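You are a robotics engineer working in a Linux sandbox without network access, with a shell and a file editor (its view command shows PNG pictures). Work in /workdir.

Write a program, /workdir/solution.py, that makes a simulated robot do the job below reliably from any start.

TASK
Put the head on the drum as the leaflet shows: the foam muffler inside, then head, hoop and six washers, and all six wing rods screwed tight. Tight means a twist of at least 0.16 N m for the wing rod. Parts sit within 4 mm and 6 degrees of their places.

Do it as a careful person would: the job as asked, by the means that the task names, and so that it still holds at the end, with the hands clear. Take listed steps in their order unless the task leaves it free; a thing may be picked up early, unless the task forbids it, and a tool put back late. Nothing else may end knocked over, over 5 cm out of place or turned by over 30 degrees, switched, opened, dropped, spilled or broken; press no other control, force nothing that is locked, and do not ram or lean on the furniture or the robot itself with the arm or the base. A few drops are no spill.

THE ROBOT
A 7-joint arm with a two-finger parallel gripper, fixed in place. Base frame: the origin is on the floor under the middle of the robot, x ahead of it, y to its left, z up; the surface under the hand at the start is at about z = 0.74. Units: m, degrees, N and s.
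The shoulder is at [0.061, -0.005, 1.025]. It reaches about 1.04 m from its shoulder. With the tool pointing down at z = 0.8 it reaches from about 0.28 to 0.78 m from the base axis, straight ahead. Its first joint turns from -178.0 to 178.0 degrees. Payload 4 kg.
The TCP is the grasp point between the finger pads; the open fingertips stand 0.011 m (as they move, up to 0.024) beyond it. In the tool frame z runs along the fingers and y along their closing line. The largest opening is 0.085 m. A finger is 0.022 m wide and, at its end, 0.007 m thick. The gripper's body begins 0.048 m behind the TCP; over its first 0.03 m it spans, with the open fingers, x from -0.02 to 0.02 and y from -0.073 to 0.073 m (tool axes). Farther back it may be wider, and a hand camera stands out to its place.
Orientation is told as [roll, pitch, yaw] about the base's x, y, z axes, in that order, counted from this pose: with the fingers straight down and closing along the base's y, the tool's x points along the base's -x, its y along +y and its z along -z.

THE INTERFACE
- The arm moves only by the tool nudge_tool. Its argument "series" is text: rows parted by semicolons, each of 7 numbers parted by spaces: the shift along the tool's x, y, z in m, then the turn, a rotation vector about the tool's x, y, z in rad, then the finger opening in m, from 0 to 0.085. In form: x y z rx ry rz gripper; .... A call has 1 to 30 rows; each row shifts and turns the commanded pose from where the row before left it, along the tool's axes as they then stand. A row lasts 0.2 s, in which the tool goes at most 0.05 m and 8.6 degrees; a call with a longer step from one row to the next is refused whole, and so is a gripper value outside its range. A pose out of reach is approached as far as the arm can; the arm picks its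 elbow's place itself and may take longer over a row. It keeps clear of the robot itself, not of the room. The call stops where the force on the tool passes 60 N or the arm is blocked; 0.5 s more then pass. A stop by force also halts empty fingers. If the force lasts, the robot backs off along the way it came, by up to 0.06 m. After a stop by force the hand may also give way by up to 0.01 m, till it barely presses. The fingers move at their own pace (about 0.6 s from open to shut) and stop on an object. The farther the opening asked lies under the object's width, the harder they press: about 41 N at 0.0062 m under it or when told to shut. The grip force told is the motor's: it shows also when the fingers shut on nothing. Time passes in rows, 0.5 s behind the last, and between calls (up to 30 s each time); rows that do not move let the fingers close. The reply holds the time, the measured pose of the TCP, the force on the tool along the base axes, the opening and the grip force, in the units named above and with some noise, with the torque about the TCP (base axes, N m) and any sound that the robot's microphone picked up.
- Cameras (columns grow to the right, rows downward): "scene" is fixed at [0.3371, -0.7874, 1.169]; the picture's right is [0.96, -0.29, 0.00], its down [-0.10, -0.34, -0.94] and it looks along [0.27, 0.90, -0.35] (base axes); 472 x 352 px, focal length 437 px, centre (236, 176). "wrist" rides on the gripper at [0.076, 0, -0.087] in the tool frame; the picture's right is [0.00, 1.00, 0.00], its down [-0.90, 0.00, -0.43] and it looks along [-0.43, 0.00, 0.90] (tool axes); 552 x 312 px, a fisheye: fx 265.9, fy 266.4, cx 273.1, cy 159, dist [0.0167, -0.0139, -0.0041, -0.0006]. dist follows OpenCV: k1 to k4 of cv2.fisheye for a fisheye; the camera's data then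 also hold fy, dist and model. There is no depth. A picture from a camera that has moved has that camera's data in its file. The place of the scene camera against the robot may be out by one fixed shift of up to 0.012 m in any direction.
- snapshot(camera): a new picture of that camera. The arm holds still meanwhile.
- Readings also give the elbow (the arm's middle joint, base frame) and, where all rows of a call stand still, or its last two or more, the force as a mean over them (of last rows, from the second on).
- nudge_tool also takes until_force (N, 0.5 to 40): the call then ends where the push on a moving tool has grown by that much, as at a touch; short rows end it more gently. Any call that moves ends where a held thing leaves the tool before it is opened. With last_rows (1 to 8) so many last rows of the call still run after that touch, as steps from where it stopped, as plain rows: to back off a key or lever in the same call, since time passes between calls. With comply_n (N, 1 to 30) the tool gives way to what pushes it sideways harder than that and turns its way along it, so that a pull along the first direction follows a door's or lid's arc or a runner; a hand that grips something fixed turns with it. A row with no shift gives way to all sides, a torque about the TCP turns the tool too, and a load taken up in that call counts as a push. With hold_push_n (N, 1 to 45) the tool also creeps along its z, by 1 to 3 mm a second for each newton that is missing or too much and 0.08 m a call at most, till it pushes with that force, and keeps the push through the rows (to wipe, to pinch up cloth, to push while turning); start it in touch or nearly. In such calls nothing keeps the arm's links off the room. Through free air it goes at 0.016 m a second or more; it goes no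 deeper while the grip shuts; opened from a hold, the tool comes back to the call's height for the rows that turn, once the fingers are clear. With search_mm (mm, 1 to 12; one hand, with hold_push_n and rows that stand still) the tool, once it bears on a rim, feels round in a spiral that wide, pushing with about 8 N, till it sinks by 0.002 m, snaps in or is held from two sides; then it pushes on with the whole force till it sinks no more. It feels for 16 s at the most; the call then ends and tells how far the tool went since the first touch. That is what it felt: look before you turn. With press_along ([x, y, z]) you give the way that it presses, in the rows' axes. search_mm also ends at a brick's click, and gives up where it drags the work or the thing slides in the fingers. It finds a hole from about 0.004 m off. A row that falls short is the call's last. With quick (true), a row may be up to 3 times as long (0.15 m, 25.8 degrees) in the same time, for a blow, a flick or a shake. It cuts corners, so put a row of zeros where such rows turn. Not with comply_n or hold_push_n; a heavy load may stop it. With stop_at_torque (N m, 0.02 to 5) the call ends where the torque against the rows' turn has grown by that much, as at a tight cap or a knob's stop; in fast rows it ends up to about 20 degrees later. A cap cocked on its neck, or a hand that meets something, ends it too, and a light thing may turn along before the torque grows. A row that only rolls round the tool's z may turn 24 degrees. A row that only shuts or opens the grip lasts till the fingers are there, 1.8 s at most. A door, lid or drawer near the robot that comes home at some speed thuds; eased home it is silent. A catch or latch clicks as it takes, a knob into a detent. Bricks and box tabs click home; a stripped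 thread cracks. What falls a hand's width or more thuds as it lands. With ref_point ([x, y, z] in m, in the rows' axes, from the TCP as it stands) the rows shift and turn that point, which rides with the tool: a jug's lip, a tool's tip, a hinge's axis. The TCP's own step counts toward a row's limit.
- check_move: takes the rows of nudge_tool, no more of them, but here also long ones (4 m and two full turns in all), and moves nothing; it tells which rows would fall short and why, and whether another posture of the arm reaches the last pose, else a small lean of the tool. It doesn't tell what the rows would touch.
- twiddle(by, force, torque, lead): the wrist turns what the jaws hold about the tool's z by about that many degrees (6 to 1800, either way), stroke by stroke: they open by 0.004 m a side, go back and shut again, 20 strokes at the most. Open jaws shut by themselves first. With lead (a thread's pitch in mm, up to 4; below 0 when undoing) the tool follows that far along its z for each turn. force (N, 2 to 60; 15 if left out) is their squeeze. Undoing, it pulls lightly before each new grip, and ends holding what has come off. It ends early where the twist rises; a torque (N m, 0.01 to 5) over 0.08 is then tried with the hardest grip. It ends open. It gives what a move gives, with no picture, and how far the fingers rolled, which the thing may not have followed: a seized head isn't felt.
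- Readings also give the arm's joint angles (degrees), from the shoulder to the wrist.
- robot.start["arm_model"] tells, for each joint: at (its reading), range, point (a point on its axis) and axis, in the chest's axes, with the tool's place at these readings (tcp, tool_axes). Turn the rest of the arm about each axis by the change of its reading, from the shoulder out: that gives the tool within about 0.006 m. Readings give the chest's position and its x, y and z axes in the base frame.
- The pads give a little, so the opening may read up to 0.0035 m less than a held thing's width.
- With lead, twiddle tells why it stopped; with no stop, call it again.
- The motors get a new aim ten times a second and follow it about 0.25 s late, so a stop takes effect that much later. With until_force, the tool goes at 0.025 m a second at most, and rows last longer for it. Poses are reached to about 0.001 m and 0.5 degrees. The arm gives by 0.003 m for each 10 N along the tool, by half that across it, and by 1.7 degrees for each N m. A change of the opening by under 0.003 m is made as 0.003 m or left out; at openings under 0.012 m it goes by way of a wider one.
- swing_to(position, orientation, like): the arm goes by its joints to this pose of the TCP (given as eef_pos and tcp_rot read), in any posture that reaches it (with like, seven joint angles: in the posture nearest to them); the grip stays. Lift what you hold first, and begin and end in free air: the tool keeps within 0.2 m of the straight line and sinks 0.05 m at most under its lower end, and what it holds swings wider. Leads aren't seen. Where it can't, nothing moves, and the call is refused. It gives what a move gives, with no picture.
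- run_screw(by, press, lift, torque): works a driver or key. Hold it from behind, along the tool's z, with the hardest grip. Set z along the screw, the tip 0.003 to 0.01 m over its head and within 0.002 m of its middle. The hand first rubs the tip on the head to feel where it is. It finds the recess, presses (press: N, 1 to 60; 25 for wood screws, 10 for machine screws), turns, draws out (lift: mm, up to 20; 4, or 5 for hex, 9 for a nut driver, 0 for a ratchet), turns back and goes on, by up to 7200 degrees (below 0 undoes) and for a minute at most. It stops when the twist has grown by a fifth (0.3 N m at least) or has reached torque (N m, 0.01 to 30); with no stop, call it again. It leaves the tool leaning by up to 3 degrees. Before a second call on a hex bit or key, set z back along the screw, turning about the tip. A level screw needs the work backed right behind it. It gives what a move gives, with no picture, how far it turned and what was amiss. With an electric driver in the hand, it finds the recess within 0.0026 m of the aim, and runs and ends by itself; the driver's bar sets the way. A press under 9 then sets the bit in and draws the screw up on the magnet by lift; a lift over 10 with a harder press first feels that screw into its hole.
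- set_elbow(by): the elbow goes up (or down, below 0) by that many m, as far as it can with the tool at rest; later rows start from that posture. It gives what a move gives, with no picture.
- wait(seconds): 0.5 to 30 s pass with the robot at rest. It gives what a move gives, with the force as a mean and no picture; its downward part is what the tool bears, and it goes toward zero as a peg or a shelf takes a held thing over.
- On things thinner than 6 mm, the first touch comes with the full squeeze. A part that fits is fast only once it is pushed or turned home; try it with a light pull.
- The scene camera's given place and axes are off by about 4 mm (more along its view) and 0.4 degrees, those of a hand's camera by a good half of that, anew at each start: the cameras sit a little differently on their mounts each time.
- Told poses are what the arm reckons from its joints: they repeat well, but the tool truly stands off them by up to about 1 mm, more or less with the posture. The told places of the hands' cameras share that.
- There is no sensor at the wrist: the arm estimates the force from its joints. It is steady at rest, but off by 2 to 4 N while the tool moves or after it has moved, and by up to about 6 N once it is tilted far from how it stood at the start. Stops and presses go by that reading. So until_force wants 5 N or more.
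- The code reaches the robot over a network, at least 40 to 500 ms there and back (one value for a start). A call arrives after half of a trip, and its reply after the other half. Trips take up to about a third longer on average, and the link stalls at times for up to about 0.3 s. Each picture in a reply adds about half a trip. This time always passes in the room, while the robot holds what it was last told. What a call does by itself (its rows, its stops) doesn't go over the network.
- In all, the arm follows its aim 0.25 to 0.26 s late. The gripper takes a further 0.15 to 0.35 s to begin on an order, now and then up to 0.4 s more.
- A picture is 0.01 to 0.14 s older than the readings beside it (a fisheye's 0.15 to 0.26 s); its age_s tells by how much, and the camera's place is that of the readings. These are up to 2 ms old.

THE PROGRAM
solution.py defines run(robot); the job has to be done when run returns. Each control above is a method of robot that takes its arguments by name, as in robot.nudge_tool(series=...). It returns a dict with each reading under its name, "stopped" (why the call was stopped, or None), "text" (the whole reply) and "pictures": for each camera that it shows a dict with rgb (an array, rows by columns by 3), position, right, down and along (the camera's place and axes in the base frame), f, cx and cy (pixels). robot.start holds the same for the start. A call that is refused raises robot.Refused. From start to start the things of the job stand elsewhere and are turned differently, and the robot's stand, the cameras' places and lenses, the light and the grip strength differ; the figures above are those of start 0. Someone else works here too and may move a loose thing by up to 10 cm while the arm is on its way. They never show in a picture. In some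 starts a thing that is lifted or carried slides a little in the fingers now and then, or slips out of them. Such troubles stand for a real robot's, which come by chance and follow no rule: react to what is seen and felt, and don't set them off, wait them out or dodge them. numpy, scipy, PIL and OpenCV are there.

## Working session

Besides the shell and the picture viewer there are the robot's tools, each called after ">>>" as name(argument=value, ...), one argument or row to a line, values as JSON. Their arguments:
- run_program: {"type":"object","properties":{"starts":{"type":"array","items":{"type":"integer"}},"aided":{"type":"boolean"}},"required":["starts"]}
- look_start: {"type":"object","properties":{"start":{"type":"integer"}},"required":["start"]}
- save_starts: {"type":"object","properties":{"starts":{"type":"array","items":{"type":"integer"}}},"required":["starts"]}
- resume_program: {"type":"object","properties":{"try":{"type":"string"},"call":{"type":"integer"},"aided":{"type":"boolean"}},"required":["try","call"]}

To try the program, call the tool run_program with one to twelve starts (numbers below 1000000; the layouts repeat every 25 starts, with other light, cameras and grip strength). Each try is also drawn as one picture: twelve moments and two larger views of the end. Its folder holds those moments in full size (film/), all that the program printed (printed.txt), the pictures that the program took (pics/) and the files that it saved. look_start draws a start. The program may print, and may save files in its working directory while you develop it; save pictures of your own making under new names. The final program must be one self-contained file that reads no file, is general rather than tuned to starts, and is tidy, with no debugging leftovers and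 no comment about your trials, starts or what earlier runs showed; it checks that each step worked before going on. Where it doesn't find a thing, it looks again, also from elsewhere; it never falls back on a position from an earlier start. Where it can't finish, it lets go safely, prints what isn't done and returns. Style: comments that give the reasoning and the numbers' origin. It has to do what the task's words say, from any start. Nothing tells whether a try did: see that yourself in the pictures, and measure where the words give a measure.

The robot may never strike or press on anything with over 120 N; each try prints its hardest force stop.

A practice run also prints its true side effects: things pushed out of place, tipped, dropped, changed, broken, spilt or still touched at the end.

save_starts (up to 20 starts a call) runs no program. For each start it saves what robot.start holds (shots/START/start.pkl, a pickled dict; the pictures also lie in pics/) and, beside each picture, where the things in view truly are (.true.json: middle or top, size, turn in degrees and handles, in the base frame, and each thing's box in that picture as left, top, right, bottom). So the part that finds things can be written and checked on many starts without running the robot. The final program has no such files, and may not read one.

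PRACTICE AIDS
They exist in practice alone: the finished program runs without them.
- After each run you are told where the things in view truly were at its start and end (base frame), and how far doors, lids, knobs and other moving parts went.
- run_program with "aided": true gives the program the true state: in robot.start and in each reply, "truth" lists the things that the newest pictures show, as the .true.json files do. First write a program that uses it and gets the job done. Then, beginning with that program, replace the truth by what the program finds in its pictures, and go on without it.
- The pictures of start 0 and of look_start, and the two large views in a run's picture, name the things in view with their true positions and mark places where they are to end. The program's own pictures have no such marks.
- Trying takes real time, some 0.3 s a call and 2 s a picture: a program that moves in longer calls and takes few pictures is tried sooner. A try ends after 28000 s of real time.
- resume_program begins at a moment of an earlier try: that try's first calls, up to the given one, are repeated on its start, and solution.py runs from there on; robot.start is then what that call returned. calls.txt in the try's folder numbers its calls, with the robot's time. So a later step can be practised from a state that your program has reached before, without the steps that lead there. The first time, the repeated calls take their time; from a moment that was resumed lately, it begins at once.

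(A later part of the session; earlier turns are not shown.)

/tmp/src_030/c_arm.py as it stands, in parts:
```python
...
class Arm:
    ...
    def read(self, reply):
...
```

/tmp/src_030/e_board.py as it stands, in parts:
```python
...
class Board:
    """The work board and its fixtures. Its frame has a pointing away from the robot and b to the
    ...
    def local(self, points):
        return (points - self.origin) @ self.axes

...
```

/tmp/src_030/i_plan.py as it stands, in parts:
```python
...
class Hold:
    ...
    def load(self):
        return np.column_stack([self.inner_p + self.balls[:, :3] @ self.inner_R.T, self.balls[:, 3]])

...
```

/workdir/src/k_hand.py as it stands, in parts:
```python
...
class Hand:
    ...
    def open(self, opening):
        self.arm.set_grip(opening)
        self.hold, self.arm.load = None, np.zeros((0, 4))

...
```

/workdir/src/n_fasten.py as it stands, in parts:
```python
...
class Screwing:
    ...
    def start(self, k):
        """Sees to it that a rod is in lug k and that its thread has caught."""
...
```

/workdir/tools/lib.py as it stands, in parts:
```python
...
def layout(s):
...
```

View /workdir/view/b.png

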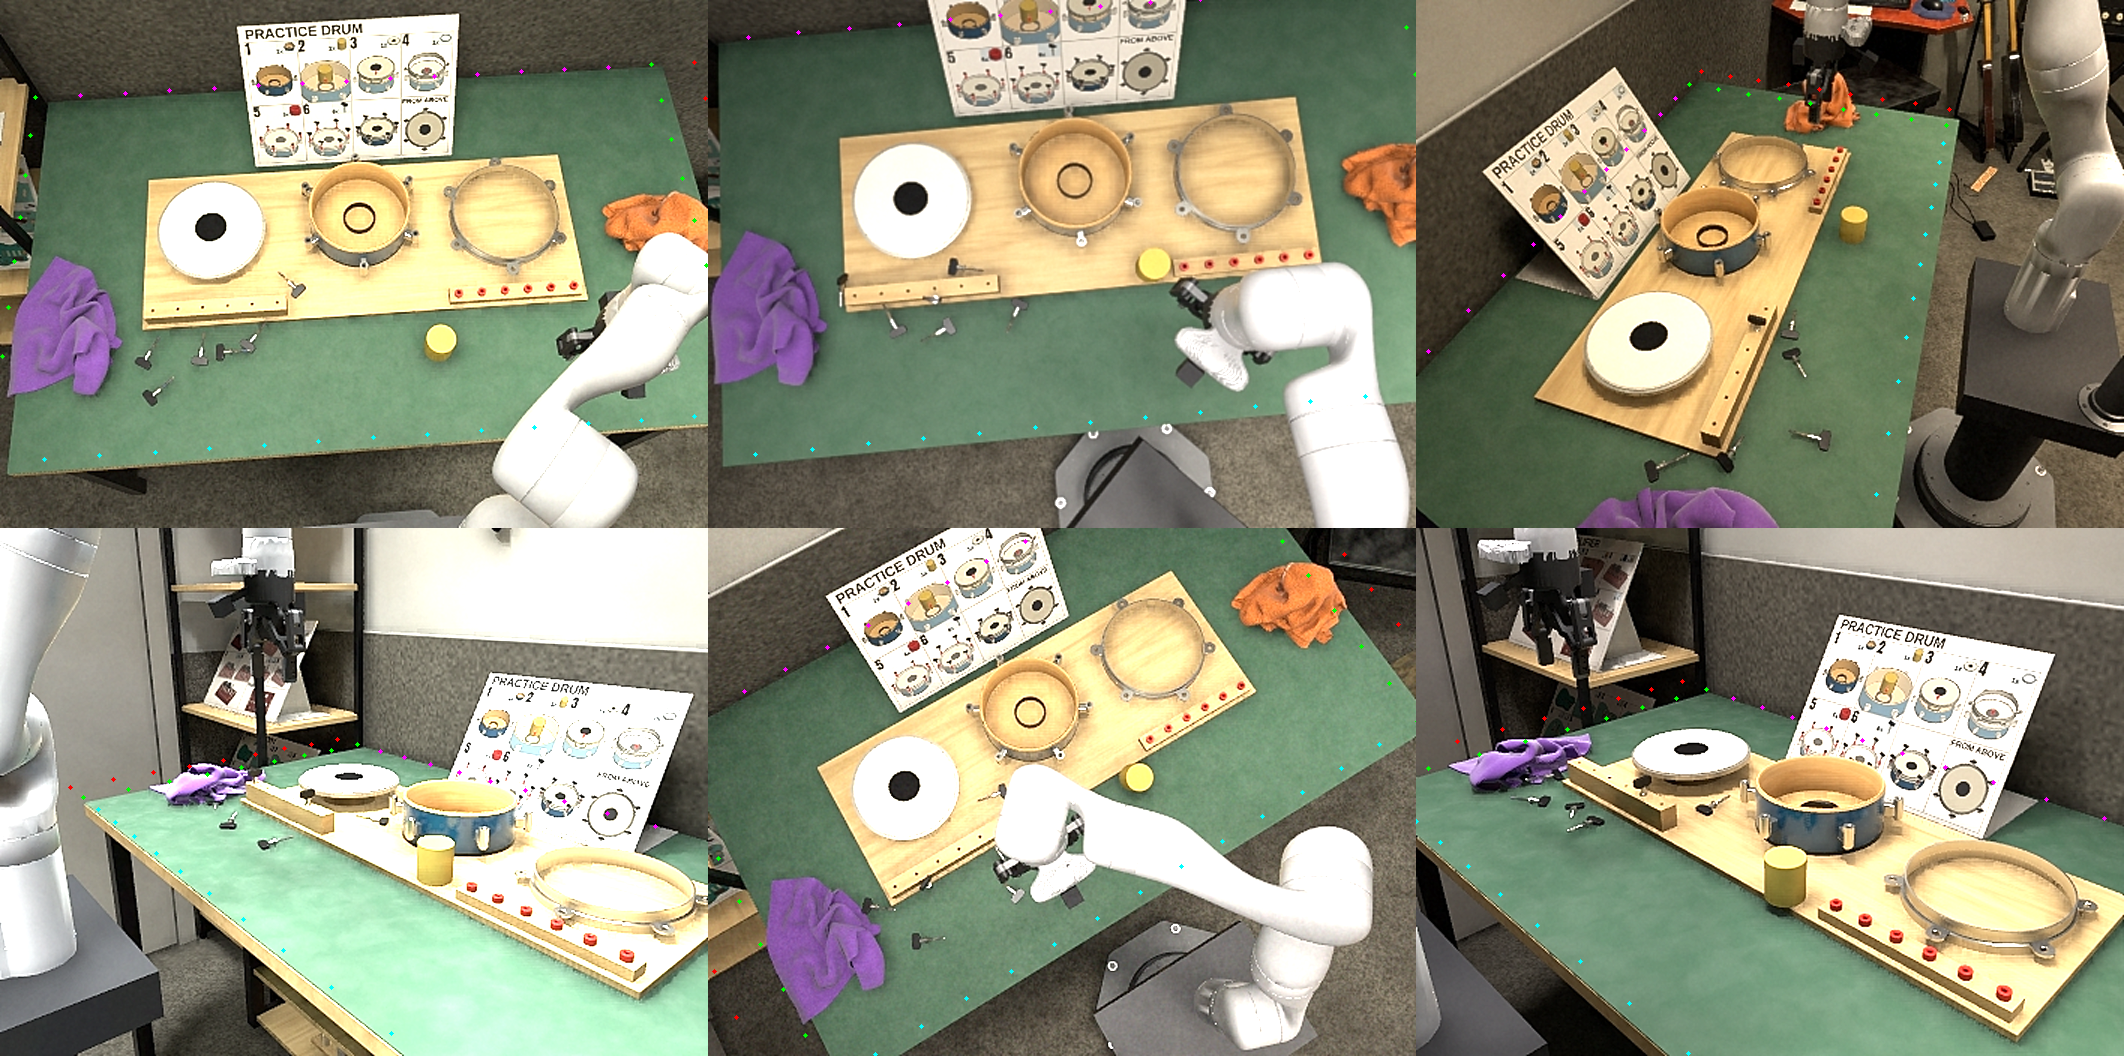

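```bash
cd /workdir && grep -v -E "REJ|rows|SWING" runs/030_start217/log.txt | grep -B6 "MISHAP" | cut -c1-200 | head -70; python3 - <<'EOF'
exec(open('/workdir/tools/lib.py').read())
for n in range(25):
    o,yaw,th=layout(n); B=Board(o[0],o[1],yaw); st=pickle.load(open(f'shots/{n}/start.pkl','rb'))
    print(n,B.local(np.array(st['eef_pos'])).round(2),B.local(np.zeros(3)).round(2)[:2],end=' | ')
EOF
```

```text
study shot 43 t 352.3 cpu 40
      rod [-238  419  747] hole None tilt 96 m 409 s 0.66 err [-0.3 -0.1 -0.1] tilt 96 yaw -1
      rod [-176  481  752] hole None tilt 99 m 184 s 0.61 err [-1.3 -0.9  3. ] tilt 95 yaw -0
PLAN w 0.065 lean 15 theta 90 cam 0.0 way [ 0.1 -0.2  1. ] inner [-0.008  -0.0255  0.0158] hole None heading -116  cpu 44
   down floor -0.0001 off [ 0.0004  0.0001 -0.0026] | p [0.4834 0.4349 0.763 ] err [0.4 0.1 1.3] F [ 0.1 -0.7  4.7] op 0.0736 0.7 q [  49   56   21   76  -41   55 -112] t 368.6  
   shut | p [0.488  0.4341 0.7678] err [ 5.  -0.7  6.1] F [ 1.1 -1.1 10.8] op 0.0304 27.4 q [  49   56   21   76  -41   54 -112] t 370.8  
MISHAP the fingers missed a thing t 374.2
study shot 46 t 392.9 cpu 46
      rod [-238  419  747] hole None tilt 96 m 414 s 0.69 err [-0.3 -0.4 -0.1] tilt 96 yaw -1
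      rod [-187  483  751] hole None tilt 100 m 221 s 0.51 err [ 0.1 -1.9  2.9] tilt 93 yaw 1
PLAN w 0.065 lean 10 theta 90 cam 0.0 way [0. 0. 1.] inner [-0.008  -0.0255  0.0138] hole None heading 2  cpu 49
   down floor 0.0001 off [ 0.0003 -0.0005 -0.0026] | p [0.4725 0.4397 0.7621] err [ 0.3 -0.5  1.5] F [-1.1  1.3  3.6] op 0.0736 0.8 q [  51   62   18   60  -25   69 -129] t 409.4  
   shut | p [0.4772 0.4393 0.7664] err [ 5.  -0.9  5.8] F [ 3.8 -2.3  8. ] op 0.0317 27.6 q [  51   62   19   59  -24   70 -130] t 411.3  
MISHAP the fingers missed a thing t 415.1
--
      rod [-142  357  790] hole 4 tilt 0 m 115 s 0.91 err [-0.7 -1.1 -0.5] tilt 0 yaw -1
study shot 70 t 662.6 cpu 73
study shot 73 t 678.7 cpu 75
      rod [-199  489  747] hole None tilt 96 m 189 s 0.44 err [-0.2  0.2 -0.1] tilt 93 yaw 1
PLAN w 0.032 lean 21 theta 75 cam 1.0 way [0. 0. 1.] inner [-0.0055  0.      0.0217] hole 2 heading 0 crowded cpu 76
   down floor 0.0005 off [0.0007 0.0002 0.0098] | p [0.4869 0.445  0.7762] err [0. 0. 0.] F [-0.2 -1.4  4.5] op 0.0399 0.1 q [ 33  67 -12  49  -8  76 124] t 691.9 STOP stopped in row 6: the force on t
MISHAP the fingers missed a thing t 695.2
study shot 76 t 718.5 cpu 78
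      rod [-197  487  747] hole None tilt 96 m 169 s 0.48 err [-0.3  0.2 -0.1] tilt 96 yaw -0
PLAN w 0.032 lean 6 theta 90 cam -1.0 way [0. 0. 1.] inner [-0.0005 -0.      0.0205] hole 2 heading -0 crowded cpu 79
   down floor 0.0000 off [ 0.0017 -0.0005  0.0082] | p [0.4895 0.4416 0.7728] err [0. 0. 0.] F [-1.5  1.1  5. ] op 0.0403 0.2 q [ 47  59   9  63 -15  62 -56] t 729.3 STOP stopped in row 7: the force o
MISHAP the fingers missed a thing t 732.6
study shot 79 t 750.4 cpu 81
      rod [-196  483  761] hole None tilt 120 m 205 s 0.45 err [ 0.6 -5.5 13.6] tilt 96 yaw 2
PLAN w 0.0045 lean 1 theta 120 cam 0.9 way [0. 0. 1.] inner [-0.0342 -0.      0.0382] hole None heading -80 crowded cpu 88
   down floor 0.0214 off [-0.0001 -0.0003  0.0011] | p [0.4507 0.4502 0.7871] err [-0.1 -0.3  1.1] F [-1.5  1.8  2.4] op 0.0145 0.1 q [ 42  55 -16  70  16  57 108] t 769.8  
   shut | p [0.451  0.4503 0.7859] err [ 0.2 -0.2 -0.1] F [-1.2  0.8  0.5] op 0.0 22.2 q [ 42  55 -16  70  16  57 108] t 771.1  
MISHAP the fingers missed a thing t 774.0
--
no plan [-0.1723  0.4785  0.7475]
study shot 123 t 1015.1 cpu 131
      rod [-192  485  761] hole None tilt 124 m 225 s 0.39 err [ 1.8 -6.3 13.8] tilt 96 yaw 4
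PLAN w 0.0045 lean 4 theta 120 cam -0.9 way [0. 0. 1.] inner [ 0.0342 -0.      0.0382] hole None heading -83 crowded cpu 139
   down floor 0.0216 off [-0.0002 -0.0001  0.0004] | p [0.4559 0.4534 0.7874] err [-0.2 -0.1  0.4] F [1.1 1.4 1.4] op 0.0149 0.1 q [ 47  56   0  65  -3  62 -63] t 1031.7  
   shut | p [0.4561 0.4532 0.7865] err [-0.  -0.3 -0.5] F [1.4 1.6 0.4] op 0.0 23.0 q [ 47  56   0  65  -3  62 -62] t 1032.9  
MISHAP the fingers missed a thing t 1035.8
0 [-0.19 -0.15  1.04] [-0.71 -0.06] | 1 [-0.2   0.03  1.03] [-0.66 -0.02] | 2 [-0.36  0.23  1.03] [-0.66 -0.06] | 3 [-0.18 -0.33  1.02] [-0.66 -0.17] | 4 [-0.25 -0.27  1.1 ] [-0.66  0.03] | 5 [-0.25 -0.16  1.01] [-0.71 -0.12] | 6 [-0.4   0.23  1.06] [-0.71 -0.12] | 7 [-0.2  -0.06  1.1 ] [-0.66 -0.06] | 8 [-0.24 -0.14  1.04] [-0.71  0.13] | 9 [-0.14 -0.17  1.01] [-0.66 -0.02] | 10 [-0.12  0.11  1.02] [-0.66  0.03] | 11 [-0.25  0.14  1.05] [-0.71  0.08] | 12 [-0.2   0.16  1.11] [-0.66  0.13] | 13 [-0.24 -0.2   1.11] [-0.66 -0.17] | 14 [-0.25  0.15  1.02] [-0.66  0.03] | 15 [-0.4   0.22  1.08] [-0.66 -0.17] | 16 [-0.24  0.07  1.02] [-0.71 -0.06] | 17 [-0.24  0.23  1.02] [-0.66  0.03] | 18 [-0.28  0.2   1.08] [-0.66 -0.06] | 19 [-0.34 -0.34  1.01] [-0.71 -0.06] | 20 [-0.29 -0.21  1.11] [-0.71 -0.02] | 21 [-0.43  0.23  1.06] [-0.66 -0.17] | 22 [-0.14 -0.18  1.04] [-0.66 -0.06] | 23 [-0.27  0.08  1.12] [-0.66 -0.17] | 24 [-0.28  0.14  1.1 ] [-0.71 -0.02] | 
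```

```bash
cd /workdir && python3 - <<'EOF'
import glob,re,collections
res=collections.defaultdict(list)
for f in sorted(glob.glob('runs/02[4-9]_*/log.txt')+glob.glob('runs/030_*/log.txt')):
    L=[l for l in open(f).read().split('\n') if re.match(r'PLAN w |MISHAP|\s+(down floor|shut|lifted)',l)]
    for i,l in enumerate(L):
        m=re.match(r'PLAN w ([\d.]+) lean (\d+) theta (\d+) cam (\S+) way.*inner \[(.*?)\]',l)
        if m and i+3<len(L) and 'down floor' in L[i+1]:
            fl=float(re.search(r'floor (\S+)',L[i+1])[1]); ok='lifted' in L[i+3] and not (i+4<len(L) and 'slipped' in L[i+4])
            res[m[1]].append((ok,f[5:17],int(m[2]),int(m[3]),m[5],fl,'crowded' in l,L[i+2][:6], re.search(r'op (\S+)',L[i+2]) and re.search(r'op (\S+)',L[i+2])[1]))
for w,r in res.items():
    print(w,len(r),sum(x[0] for x in r))
    for x in r:
        if not x[0] or w=='0.0045': print('    ',x)
EOF
```

```text
0.007 196 196
0.0045 192 170
     (True, '024_start125', 7, 90, '0.0395 0.     0.0184', 0.0016, False, '   shu', '0.0048')
     (True, '024_start125', 19, 75, '0.0382 0.     0.0142', 0.0009, False, '   shu', '0.0048')
     (True, '024_start126', 22, 75, '-0.0402 -0.      0.0132', 0.0013, False, '   shu', '0.0048')
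     (True, '024_start126', 9, 105, '-0.0442  0.      0.0306', 0.0009, False, '   shu', '0.0048')
     (True, '024_start126', 7, 105, ' 0.0382 -0.      0.0286', 0.0025, False, '   shu', '0.0048')
     (True, '024_start126', 21, 90, ' 0.0415 -0.      0.0224', 0.0024, False, '   shu', '0.0048')
     (True, '024_start127', 19, 75, '-0.0362 -0.      0.0122', 0.0026, False, '   shu', '0.0048')
     (True, '024_start127', 7, 90, '-0.0395  0.      0.0184', 0.0015, False, '   shu', '0.0048')
     (True, '024_start127', 7, 105, '0.0382 0.     0.0286', 0.0021, False, '   shu', '0.0048')
     (True, '024_start128', 6, 90, '0.0395 0.     0.0184', 0.0006, False, '   shu', '0.0048')
     (True, '024_start130', 6, 90, ' 0.0395 -0.      0.0184', 0.0021, False, '   shu', '0.0048')
     (False, '024_start130', 28, 75, '-0.0382  0.      0.0142', 0.0013, False, '   shu', '0.0')
     (True, '024_start130', 7, 90, ' 0.0395 -0.      0.0184', 0.0019, False, '   shu', '0.0048')
     (False, '024_start130', 26, 90, '0.0435 0.     0.0234', 0.0001, False, '   shu', '0.0')
     (True, '024_start133', 7, 105, '0.0382 0.     0.0286', 0.0019, False, '   shu', '0.0048')
     (True, '024_start139', 13, 90, '-0.0395 -0.      0.0214', 0.0017, False, '   shu', '0.0048')
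     (False, '024_start139', 19, 90, '-0.0395  0.      0.0224', 0.0013, False, '   shu', '0.0')
     (False, '024_start139', 19, 90, '-0.0375 -0.      0.0234', 0.0013, False, '   shu', '0.0')
     (False, '024_start139', 18, 90, ' 0.0375 -0.      0.0234', 0.0001, False, '   shu', '0.0')
     (True, '024_start140', 9, 75, ' 0.0402 -0.      0.0112', 0.0011, False, '   shu', '0.0048')
     (True, '024_start140', 15, 90, '0.0355 0.     0.0214', 0.0014, False, '   shu', '0.0048')
     (True, '024_start140', 13, 90, '-0.0475  0.      0.0194', 0.0009, False, '   shu', '0.0048')
     (True, '024_start146', 8, 75, '-0.0382 -0.      0.0112', 0.0011, False, '   shu', '0.0047')
     (True, '024_start146', 7, 90, '0.0395 0.     0.0194', 0.0009, False, '   shu', '0.0047')
     (True, '024_start146', 8, 105, '-0.0382 -0.      0.0286', 0.0051, False, '   shu', '0.0047')
     (True, '024_start149', 8, 105, '-0.0382  0.      0.0286', 0.0016, False, '   shu', '0.0048')
     (True, '024_start149', 3, 90, '-0.0395 -0.      0.0184', 0.0016, False, '   shu', '0.0048')
     (True, '028_start175', 7, 90, '-0.0395  0.      0.0184', 0.0012, False, '   shu', '0.0049')
     (True, '028_start175', 18, 75, '0.0382 0.     0.0142', 0.001, False, '   shu', '0.0049')
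     (True, '028_start176', 28, 105, ' 0.0342 -0.      0.0336', 0.0005, False, '   shu', '0.0049')
     (True, '028_start176', 7, 90, ' 0.0395 -0.      0.0184', 0.0017, False, '   shu', '0.0049')
     (False, '028_start176', 16, 105, ' 0.0402 -0.      0.0346', 0.0071, True, '   shu', '0.0')
     (True, '028_start176', 6, 105, ' 0.0382 -0.      0.0286', 0.0034, True, '   shu', '0.0049')
     (True, '028_start176', 5, 90, '0.0395 0.     0.0184', 0.0008, False, '   shu', '0.0049')
     (True, '028_start176', 5, 90, '0.0395 0.     0.0184', 0.0006, False, '   shu', '0.0049')
     (True, '028_start176', 5, 90, '-0.0395  0.      0.0194', 0.0009, False, '   shu', '0.0049')
     (True, '028_start176', 6, 90, ' 0.0395 -0.      0.0184', 0.0007, False, '   shu', '0.0049')
     (True, '028_start176', 5, 90, ' 0.0395 -0.      0.0184', 0.0008, False, '   shu', '0.0049')
     (True, '028_start176', 6, 90, ' 0.0395 -0.      0.0194', 0.0009, False, '   shu', '0.0049')
     (True, '028_start176', 6, 90, ' 0.0395 -0.      0.0194', 0.0008, False, '   shu', '0.0049')
     (True, '028_start176', 5, 90, '-0.0395  0.      0.0184', 0.0004, False, '   shu', '0.0049')
     (True, '028_start176', 5, 90, '0.0395 0.     0.0184', 0.0007, False, '   shu', '0.0049')
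     (True, '028_start176', 4, 90, '-0.0395  0.      0.0194', 0.0005, False, '   shu', '0.0049')
     (True, '028_start176', 5, 90, '-0.0395 -0.      0.0194', 0.0008, False, '   shu', '0.0049')
     (True, '028_start176', 6, 90, '-0.0395  0.      0.0204', 0.0012, False, '   shu', '0.0049')
     (True, '028_start176', 5, 90, '-0.0395  0.      0.0184', 0.0003, False, '   shu', '0.0049')
     (True, '028_start176', 5, 90, ' 0.0395 -0.      0.0184', 0.0009, False, '   shu', '0.0049')
     (True, '028_start176', 7, 90, '0.0395 0.     0.0184', 0.0011, False, '   shu', '0.0049')
     (True, '028_start177', 29, 75, '-0.0362 -0.      0.0122', 0.0022, False, '   shu', '0.0049')
     (True, '028_start177', 8, 105, ' 0.0382 -0.      0.0286', 0.0015, False, '   shu', '0.0049')
     (True, '028_start177', 8, 105, ' 0.0382 -0.      0.0286', 0.0022, False, '   shu', '0.0049')
     (True, '028_start179', 15, 90, '0.0355 0.     0.0214', 0.0013, False, '   shu', '0.0048')
     (False, '028_start179', 20, 75, ' 0.0382 -0.      0.0142', 0.0017, False, '   shu', '0.0')
     (True, '028_start179', 14, 90, '-0.0355 -0.      0.0214', 0.0021, False, '   shu', '0.0048')
     (True, '028_start180', 5, 90, '0.0395 0.     0.0184', 0.0011, False, '   shu', '0.0048')
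     (True, '028_start180', 9, 90, '-0.0395  0.      0.0184', 0.0007, False, '   shu', '0.0048')
     (True, '028_start180', 7, 90, '0.0395 0.     0.0184', 0.0003, False, '   shu', '0.0048')
     (True, '028_start180', 7, 90, '0.0395 0.     0.0184', 0.0012, False, '   shu', '0.0048')
     (True, '028_start180', 6, 90, '-0.0395  0.      0.0184', 0.0004, False, '   shu', '0.0048')
     (True, '028_start180', 6, 90, '-0.0395  0.      0.0184', 0.0003, False, '   shu', '0.0048')
     (False, '028_start180', 7, 105, '0.0382 0.     0.0286', 0.0023, False, '   shu', '0.0')
     (True, '028_start180', 7, 90, '0.0395 0.     0.0184', 0.001, False, '   shu', '0.0048')
     (True, '028_start180', 6, 90, ' 0.0395 -0.      0.0184', 0.0005, False, '   shu', '0.0048')
     (True, '028_start180', 7, 90, '-0.0395  0.      0.0184', 0.0007, False, '   shu', '0.0048')
     (True, '028_start180', 7, 90, '-0.0395  0.      0.0184', 0.0012, False, '   shu', '0.0048')
     (True, '028_start180', 6, 90, '-0.0395  0.      0.0184', 0.0003, False, '   shu', '0.0048')
     (True, '028_start180', 6, 90, '-0.0395  0.      0.0184', 0.0006, False, '   shu', '0.0048')
     (True, '028_start180', 7, 105, '0.0382 0.     0.0286', 0.0019, False, '   shu', '0.0048')
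     (False, '028_start180', 7, 105, ' 0.0382 -0.      0.0286', 0.003, False, '   shu', '0.0')
     (True, '028_start180', 7, 105, ' 0.0382 -0.      0.0286', 0.0019, False, '   shu', '0.0048')
     (True, '028_start180', 6, 90, ' 0.0395 -0.      0.0184', 0.0005, False, '   shu', '0.0048')
     (True, '028_start180', 6, 90, '-0.0395 -0.      0.0184', 0.0005, False, '   shu', '0.0048')
     (False, '028_start180', 7, 105, '0.0382 0.     0.0286', 0.003, False, '   shu', '0.0')
     (False, '028_start180', 6, 105, '-0.0382  0.      0.0286', 0.0035, False, '   shu', '0.0')
     (True, '028_start180', 6, 90, ' 0.0395 -0.      0.0184', 0.0004, False, '   shu', '0.0048')
     (True, '028_start180', 8, 90, ' 0.0395 -0.      0.0184', 0.0018, False, '   shu', '0.0048')
     (True, '028_start180', 6, 90, '0.0395 0.     0.0184', 0.0007, False, '   shu', '0.0048')
     (True, '028_start180', 7, 90, '-0.0395  0.      0.0184', 0.0013, False, '   shu', '0.0048')
     (False, '028_start180', 7, 105, '-0.0382  0.      0.0286', 0.0024, False, '   shu', '0.0')
     (True, '028_start180', 6, 90, '0.0395 0.     0.0194', 0.0008, False, '   shu', '0.0048')
     (False, '028_start180', 6, 105, '-0.0382 -0.      0.0286', 0.0037, False, '   shu', '0.0')
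     (True, '028_start180', 5, 90, '-0.0395 -0.      0.0194', 0.0009, False, '   shu', '0.0048')
     (True, '028_start180', 6, 90, '-0.0395  0.      0.0184', 0.0005, False, '   shu', '0.0048')
     (False, '028_start180', 5, 105, '-0.0382 -0.      0.0286', 0.0044, False, '   shu', '0.0')
     (True, '028_start180', 7, 105, '0.0382 0.     0.0286', 0.0043, False, '   shu', '0.0048')
     (True, '028_start181', 4, 90, '-0.0395  0.      0.0184', 0.0001, False, '   shu', '0.0048')
     (True, '028_start181', 4, 90, ' 0.0395 -0.      0.0194', 0.001, False, '   shu', '0.0048')
     (True, '028_start181', 4, 90, '-0.0395 -0.      0.0194', 0.0009, False, '   shu', '0.0048')
     (True, '028_start181', 5, 90, '-0.0395  0.      0.0194', 0.0011, False, '   shu', '0.0048')
     (True, '028_start181', 4, 90, '0.0395 0.     0.0194', 0.001, False, '   shu', '0.0048')
     (True, '028_start181', 5, 90, '-0.0395  0.      0.0184', 0.0005, False, '   shu', '0.0048')
     (True, '028_start181', 6, 90, '-0.0395 -0.      0.0184', 0.0005, False, '   shu', '0.0048')
     (True, '028_start181', 6, 90, '-0.0395 -0.      0.0184', 0.0011, False, '   shu', '0.0048')
     (True, '028_start181', 3, 90, '-0.0395 -0.      0.0194', 0.0005, False, '   shu', '0.0048')
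     (True, '028_start181', 4, 90, '0.0395 0.     0.0194', 0.001, False, '   shu', '0.0048')
     (True, '028_start181', 4, 90, '0.0395 0.     0.0194', 0.001, False, '   shu', '0.0048')
     (True, '028_start181', 4, 90, '-0.0395  0.      0.0184', 0.0002, False, '   shu', '0.0048')
     (True, '028_start181', 5, 90, '0.0395 0.     0.0184', 0.001, False, '   shu', '0.0048')
     (True, '028_start181', 4, 90, '0.0395 0.     0.0184', 0.0006, False, '   shu', '0.0048')
     (True, '028_start181', 5, 90, '0.0395 0.     0.0184', 0.0005, False, '   shu', '0.0048')
     (True, '028_start181', 5, 90, ' 0.0395 -0.      0.0194', 0.0008, False, '   shu', '0.0048')
     (True, '028_start181', 5, 90, '-0.0395  0.      0.0204', 0.0011, False, '   shu', '0.0048')
     (True, '028_start181', 5, 90, '-0.0395 -0.      0.0194', 0.0012, False, '   shu', '0.0048')
     (True, '028_start181', 5, 90, '-0.0395  0.      0.0194', 0.0012, False, '   shu', '0.0048')
     (True, '028_start181', 6, 90, '0.0395 0.     0.0184', 0.0004, False, '   shu', '0.0048')
     (True, '028_start181', 6, 90, '0.0395 0.     0.0194', 0.0006, False, '   shu', '0.0048')
     (True, '028_start181', 5, 90, '-0.0395  0.      0.0194', 0.0011, False, '   shu', '0.0048')
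     (True, '028_start181', 5, 90, '-0.0395  0.      0.0184', 0.0005, False, '   shu', '0.0048')
     (True, '028_start181', 6, 90, '0.0395 0.     0.0184', 0.0005, False, '   shu', '0.0048')
     (True, '028_start181', 5, 90, '0.0395 0.     0.0194', 0.001, False, '   shu', '0.0048')
     (True, '028_start181', 6, 90, ' 0.0395 -0.      0.0184', 0.0006, False, '   shu', '0.0048')
     (True, '028_start181', 6, 90, '-0.0395  0.      0.0184', 0.001, False, '   shu', '0.0048')
     (True, '028_start181', 6, 90, ' 0.0395 -0.      0.0184', 0.0008, False, '   shu', '0.0048')
     (True, '028_start181', 5, 90, '0.0395 0.     0.0184', 0.0004, False, '   shu', '0.0048')
     (True, '028_start181', 6, 90, '-0.0395  0.      0.0184', 0.0008, False, '   shu', '0.0048')
     (True, '028_start181', 6, 90, '-0.0395 -0.      0.0184', 0.0004, False, '   shu', '0.0048')
     (True, '028_start181', 5, 90, '-0.0395  0.      0.0194', 0.0011, False, '   shu', '0.0048')
     (True, '028_start181', 5, 90, ' 0.0395 -0.      0.0194', 0.0009, False, '   shu', '0.0048')
     (True, '028_start181', 5, 90, '0.0395 0.     0.0194', 0.0008, False, '   shu', '0.0048')
     (True, '028_start181', 5, 90, '0.0395 0.     0.0184', 0.0006, False, '   shu', '0.0048')
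     (True, '028_start181', 5, 90, ' 0.0395 -0.      0.0194', 0.0006, False, '   shu', '0.0048')
     (True, '028_start181', 5, 90, '-0.0395 -0.      0.0194', 0.0009, False, '   shu', '0.0048')
     (True, '028_start181', 6, 90, '-0.0395  0.      0.0184', 0.0004, False, '   shu', '0.0048')
     (True, '028_start181', 5, 90, ' 0.0395 -0.      0.0204', 0.0012, False, '   shu', '0.0048')
     (True, '028_start181', 5, 90, '0.0395 0.     0.0194', 0.0004, False, '   shu', '0.0048')
     (True, '028_start181', 5, 90, '-0.0395 -0.      0.0184', 0.0006, False, '   shu', '0.0048')
     (True, '028_start181', 5, 90, ' 0.0395 -0.      0.0184', 0.0003, False, '   shu', '0.0048')
     (True, '028_start181', 6, 90, '-0.0395  0.      0.0204', 0.0008, False, '   shu', '0.0048')
     (True, '028_start181', 6, 90, ' 0.0395 -0.      0.0184', 0.0005, False, '   shu', '0.0048')
     (True, '028_start182', 9, 90, ' 0.0395 -0.      0.0214', 0.0009, False, '   shu', '0.0047')
     (True, '028_start184', 15, 90, ' 0.0375 -0.      0.0214', 0.0014, False, '   shu', '0.0048')
     (True, '028_start184', 18, 75, '0.0362 0.     0.0142', 0.0004, False, '   shu', '0.0048')
     (True, '028_start185', 10, 105, '-0.0382 -0.      0.0306', 0.001, False, '   shu', '0.0048')
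     (True, '028_start185', 7, 90, '-0.0395  0.      0.0184', 0.0013, False, '   shu', '0.0048')
     (True, '028_start185', 8, 105, '0.0382 0.     0.0286', 0.0031, False, '   shu', '0.0048')
     (True, '028_start186', 6, 105, '-0.0382  0.      0.0286', 0.0028, False, '   shu', '0.0048')
     (True, '028_start186', 7, 90, '0.0395 0.     0.0194', 0.0012, False, '   shu', '0.0048')
     (True, '028_start188', 7, 90, '-0.0395  0.      0.0184', 0.0012, False, '   shu', '0.0047')
     (True, '028_start188', 7, 105, '-0.0382 -0.      0.0286', 0.0025, False, '   shu', '0.0047')
     (True, '028_start188', 7, 90, '-0.0395  0.      0.0184', 0.0021, False, '   shu', '0.0047')
     (False, '028_start189', 26, 75, ' 0.0362 -0.      0.0142', 0.0015, False, '   shu', '0.0')
     (True, '028_start189', 14, 90, '-0.0395 -0.      0.0214', 0.0021, False, '   shu', '0.0048')
     (True, '029_start200', 6, 90, '0.0395 0.     0.0184', 0.0012, False, '   shu', '0.0048')
     (True, '029_start200', 21, 75, '-0.0362 -0.      0.0142', 0.0003, False, '   shu', '0.0048')
     (False, '029_start200', 18, 90, '-0.0355 -0.      0.0204', 0.0031, False, '   shu', '0.0')
     (False, '029_start201', 14, 90, ' 0.0415 -0.      0.0234', 0.0014, False, '   shu', '0.0')
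     (True, '029_start201', 17, 75, '-0.0362  0.      0.0132', 0.0015, False, '   shu', '0.0047')
     (True, '029_start201', 6, 90, '0.0395 0.     0.0184', 0.0012, False, '   shu', '0.0047')
     (True, '029_start201', 16, 90, '-0.0395  0.      0.0214', 0.0019, True, '   shu', '0.0047')
     (True, '029_start202', 33, 90, '-0.0355 -0.      0.0214', 0.0012, False, '   shu', '0.0048')
     (True, '029_start202', 6, 90, '0.0395 0.     0.0184', 0.0012, False, '   shu', '0.0048')
     (True, '029_start202', 6, 90, ' 0.0395 -0.      0.0184', 0.0012, False, '   shu', '0.0048')
     (True, '029_start205', 6, 90, '0.0395 0.     0.0184', 0.0012, False, '   shu', '0.0048')
     (True, '029_start205', 6, 90, '0.0395 0.     0.0184', 0.0012, False, '   shu', '0.0048')
     (True, '029_start205', 25, 90, '0.0355 0.     0.0234', 0.001, False, '   shu', '0.0048')
     (True, '029_start206', 26, 75, ' 0.0362 -0.      0.0142', 0.0004, False, '   shu', '0.0049')
     (True, '029_start209', 16, 90, '0.0355 0.     0.0214', 0.0015, False, '   shu', '0.0048')
     (True, '029_start209', 6, 90, ' 0.0395 -0.      0.0184', 0.0012, False, '   shu', '0.0048')
     (True, '029_start209', 17, 105, '-0.0342  0.      0.0326', 0.003, False, '   shu', '0.0048')
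     (True, '029_start209', 14, 75, ' 0.0382 -0.      0.0142', 0.0012, False, '   shu', '0.0048')
     (True, '030_start216', 6, 90, ' 0.0395 -0.      0.0184', 0.0012, False, '   shu', '0.0048')
     (True, '030_start216', 7, 105, '0.0382 0.     0.0286', 0.0095, False, '   shu', '0.0048')
     (True, '030_start216', 16, 90, '-0.0395  0.      0.0214', 0.0019, False, '   shu', '0.0048')
     (True, '030_start217', 6, 90, ' 0.0395 -0.      0.0184', 0.0012, False, '   shu', '0.005')
     (False, '030_start217', 1, 120, '-0.0342 -0.      0.0382', 0.0214, True, '   shu', '0.0')
     (False, '030_start217', 4, 120, ' 0.0342 -0.      0.0382', 0.0216, True, '   shu', '0.0')
     (True, '030_start218', 5, 75, ' 0.0382 -0.      0.0112', 0.0006, False, '   shu', '0.0047')
     (True, '030_start219', 6, 90, '0.0395 0.     0.0184', 0.0012, False, '   shu', '0.0048')
     (True, '030_start219', 6, 90, '0.0395 0.     0.0184', 0.0012, False, '   shu', '0.0048')
     (True, '030_start220', 18, 75, '-0.0382  0.      0.0122', 0.0018, False, '   shu', '0.0048')
     (True, '030_start220', 6, 90, '0.0395 0.     0.0184', 0.0012, False, '   shu', '0.0048')
     (True, '030_start222', 16, 90, '-0.0395  0.      0.0214', 0.0019, False, '   shu', '0.0047')
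     (True, '030_start222', 6, 90, '0.0395 0.     0.0184', 0.0012, False, '   shu', '0.0047')
     (True, '030_start223', 16, 90, '-0.0395 -0.      0.0214', 0.0019, False, '   shu', '0.0048')
     (True, '030_start223', 6, 90, '0.0395 0.     0.0184', 0.0012, False, '   shu', '0.0048')
     (True, '030_start223', 6, 90, ' 0.0395 -0.      0.0184', 0.0012, False, '   shu', '0.0048')
     (True, '030_start225', 6, 90, ' 0.0395 -0.      0.0184', 0.0012, False, '   shu', '0.0048')
     (True, '030_start225', 20, 75, '0.0382 0.     0.0142', 0.0015, False, '   shu', '0.0048')
     (False, '030_start226', 23, 90, '-0.0355  0.      0.0234', 0.0021, False, '   shu', '0.0')
     (True, '030_start226', 6, 90, ' 0.0395 -0.      0.0184', 0.0012, False, '   shu', '0.0049')
     (True, '030_start226', 16, 90, '-0.0395 -0.      0.0214', 0.0019, False, '   shu', '0.0049')
     (False, '030_start226', 16, 90, '-0.0395 -0.      0.0234', 0.0038, True, '   shu', '0.0')
     (False, '030_start226', 16, 90, '-0.0395 -0.      0.0234', 0.0038, True, '   shu', '0.0')
     (True, '030_start226', 15, 90, '0.0375 0.     0.0224', 0.0022, True, '   shu', '0.0049')
     (True, '030_start227', 23, 75, '-0.0382 -0.      0.0112', 0.0021, False, '   shu', '0.0032')
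     (True, '030_start227', 16, 90, '-0.0395 -0.      0.0214', 0.0018, False, '   shu', '0.0048')
     (True, '030_start227', 6, 90, '0.0395 0.     0.0184', 0.0012, False, '   shu', '0.0048')
     (True, '030_start227', 6, 90, '0.0395 0.     0.0184', 0.0012, False, '   shu', '0.0048')
     (True, '030_start227', 9, 105, ' 0.0382 -0.      0.0296', 0.0017, False, '   shu', '0.0048')
     (True, '030_start230', 6, 90, ' 0.0395 -0.      0.0184', 0.0012, False, '   shu', '0.0048')
     (True, '030_start230', 6, 90, ' 0.0395 -0.      0.0184', 0.0012, False, '   shu', '0.0048')
     (True, '030_start236', 6, 90, '0.0395 0.     0.0184', 0.0012, False, '   shu', '0.0049')
0.032 234 229
     (False, '024_start125', 50, 45, '-0.0076  0.      0.0209', -0.0001, False, '   shu', '0.032')
     (False, '024_start130', 9, 90, ' 0.0035 -0.      0.0225', -0.0001, False, '   shu', '0.0')
     (False, '028_start185', 14, 90, ' 0.0055 -0.      0.0215', 0.0, False, '   shu', '0.0')
     (False, '030_start217', 21, 75, '-0.0055  0.      0.0217', 0.0005, True, 'MISHAP', None)
     (False, '030_start217', 6, 90, '-0.0005 -0.      0.0205', 0.0, True, 'MISHAP', None)
0.065 20 15
     (False, '024_start146', 9, 90, '-0.002  -0.0255  0.0158', -0.0002, True, '   shu', '0.0357')
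     (False, '028_start184', 11, 90, ' 0.004  -0.0255  0.0158', -0.0001, False, '   shu', '0.0372')
     (False, '029_start201', 12, 90, '-0.008  -0.0255  0.0148', -0.0001, False, '   shu', '0.03')
     (False, '030_start217', 15, 90, '-0.008  -0.0255  0.0158', -0.0001, False, '   shu', '0.0304')
     (False, '030_start217', 10, 90, '-0.008  -0.0255  0.0138', 0.0001, False, '   shu', '0.0317')
```

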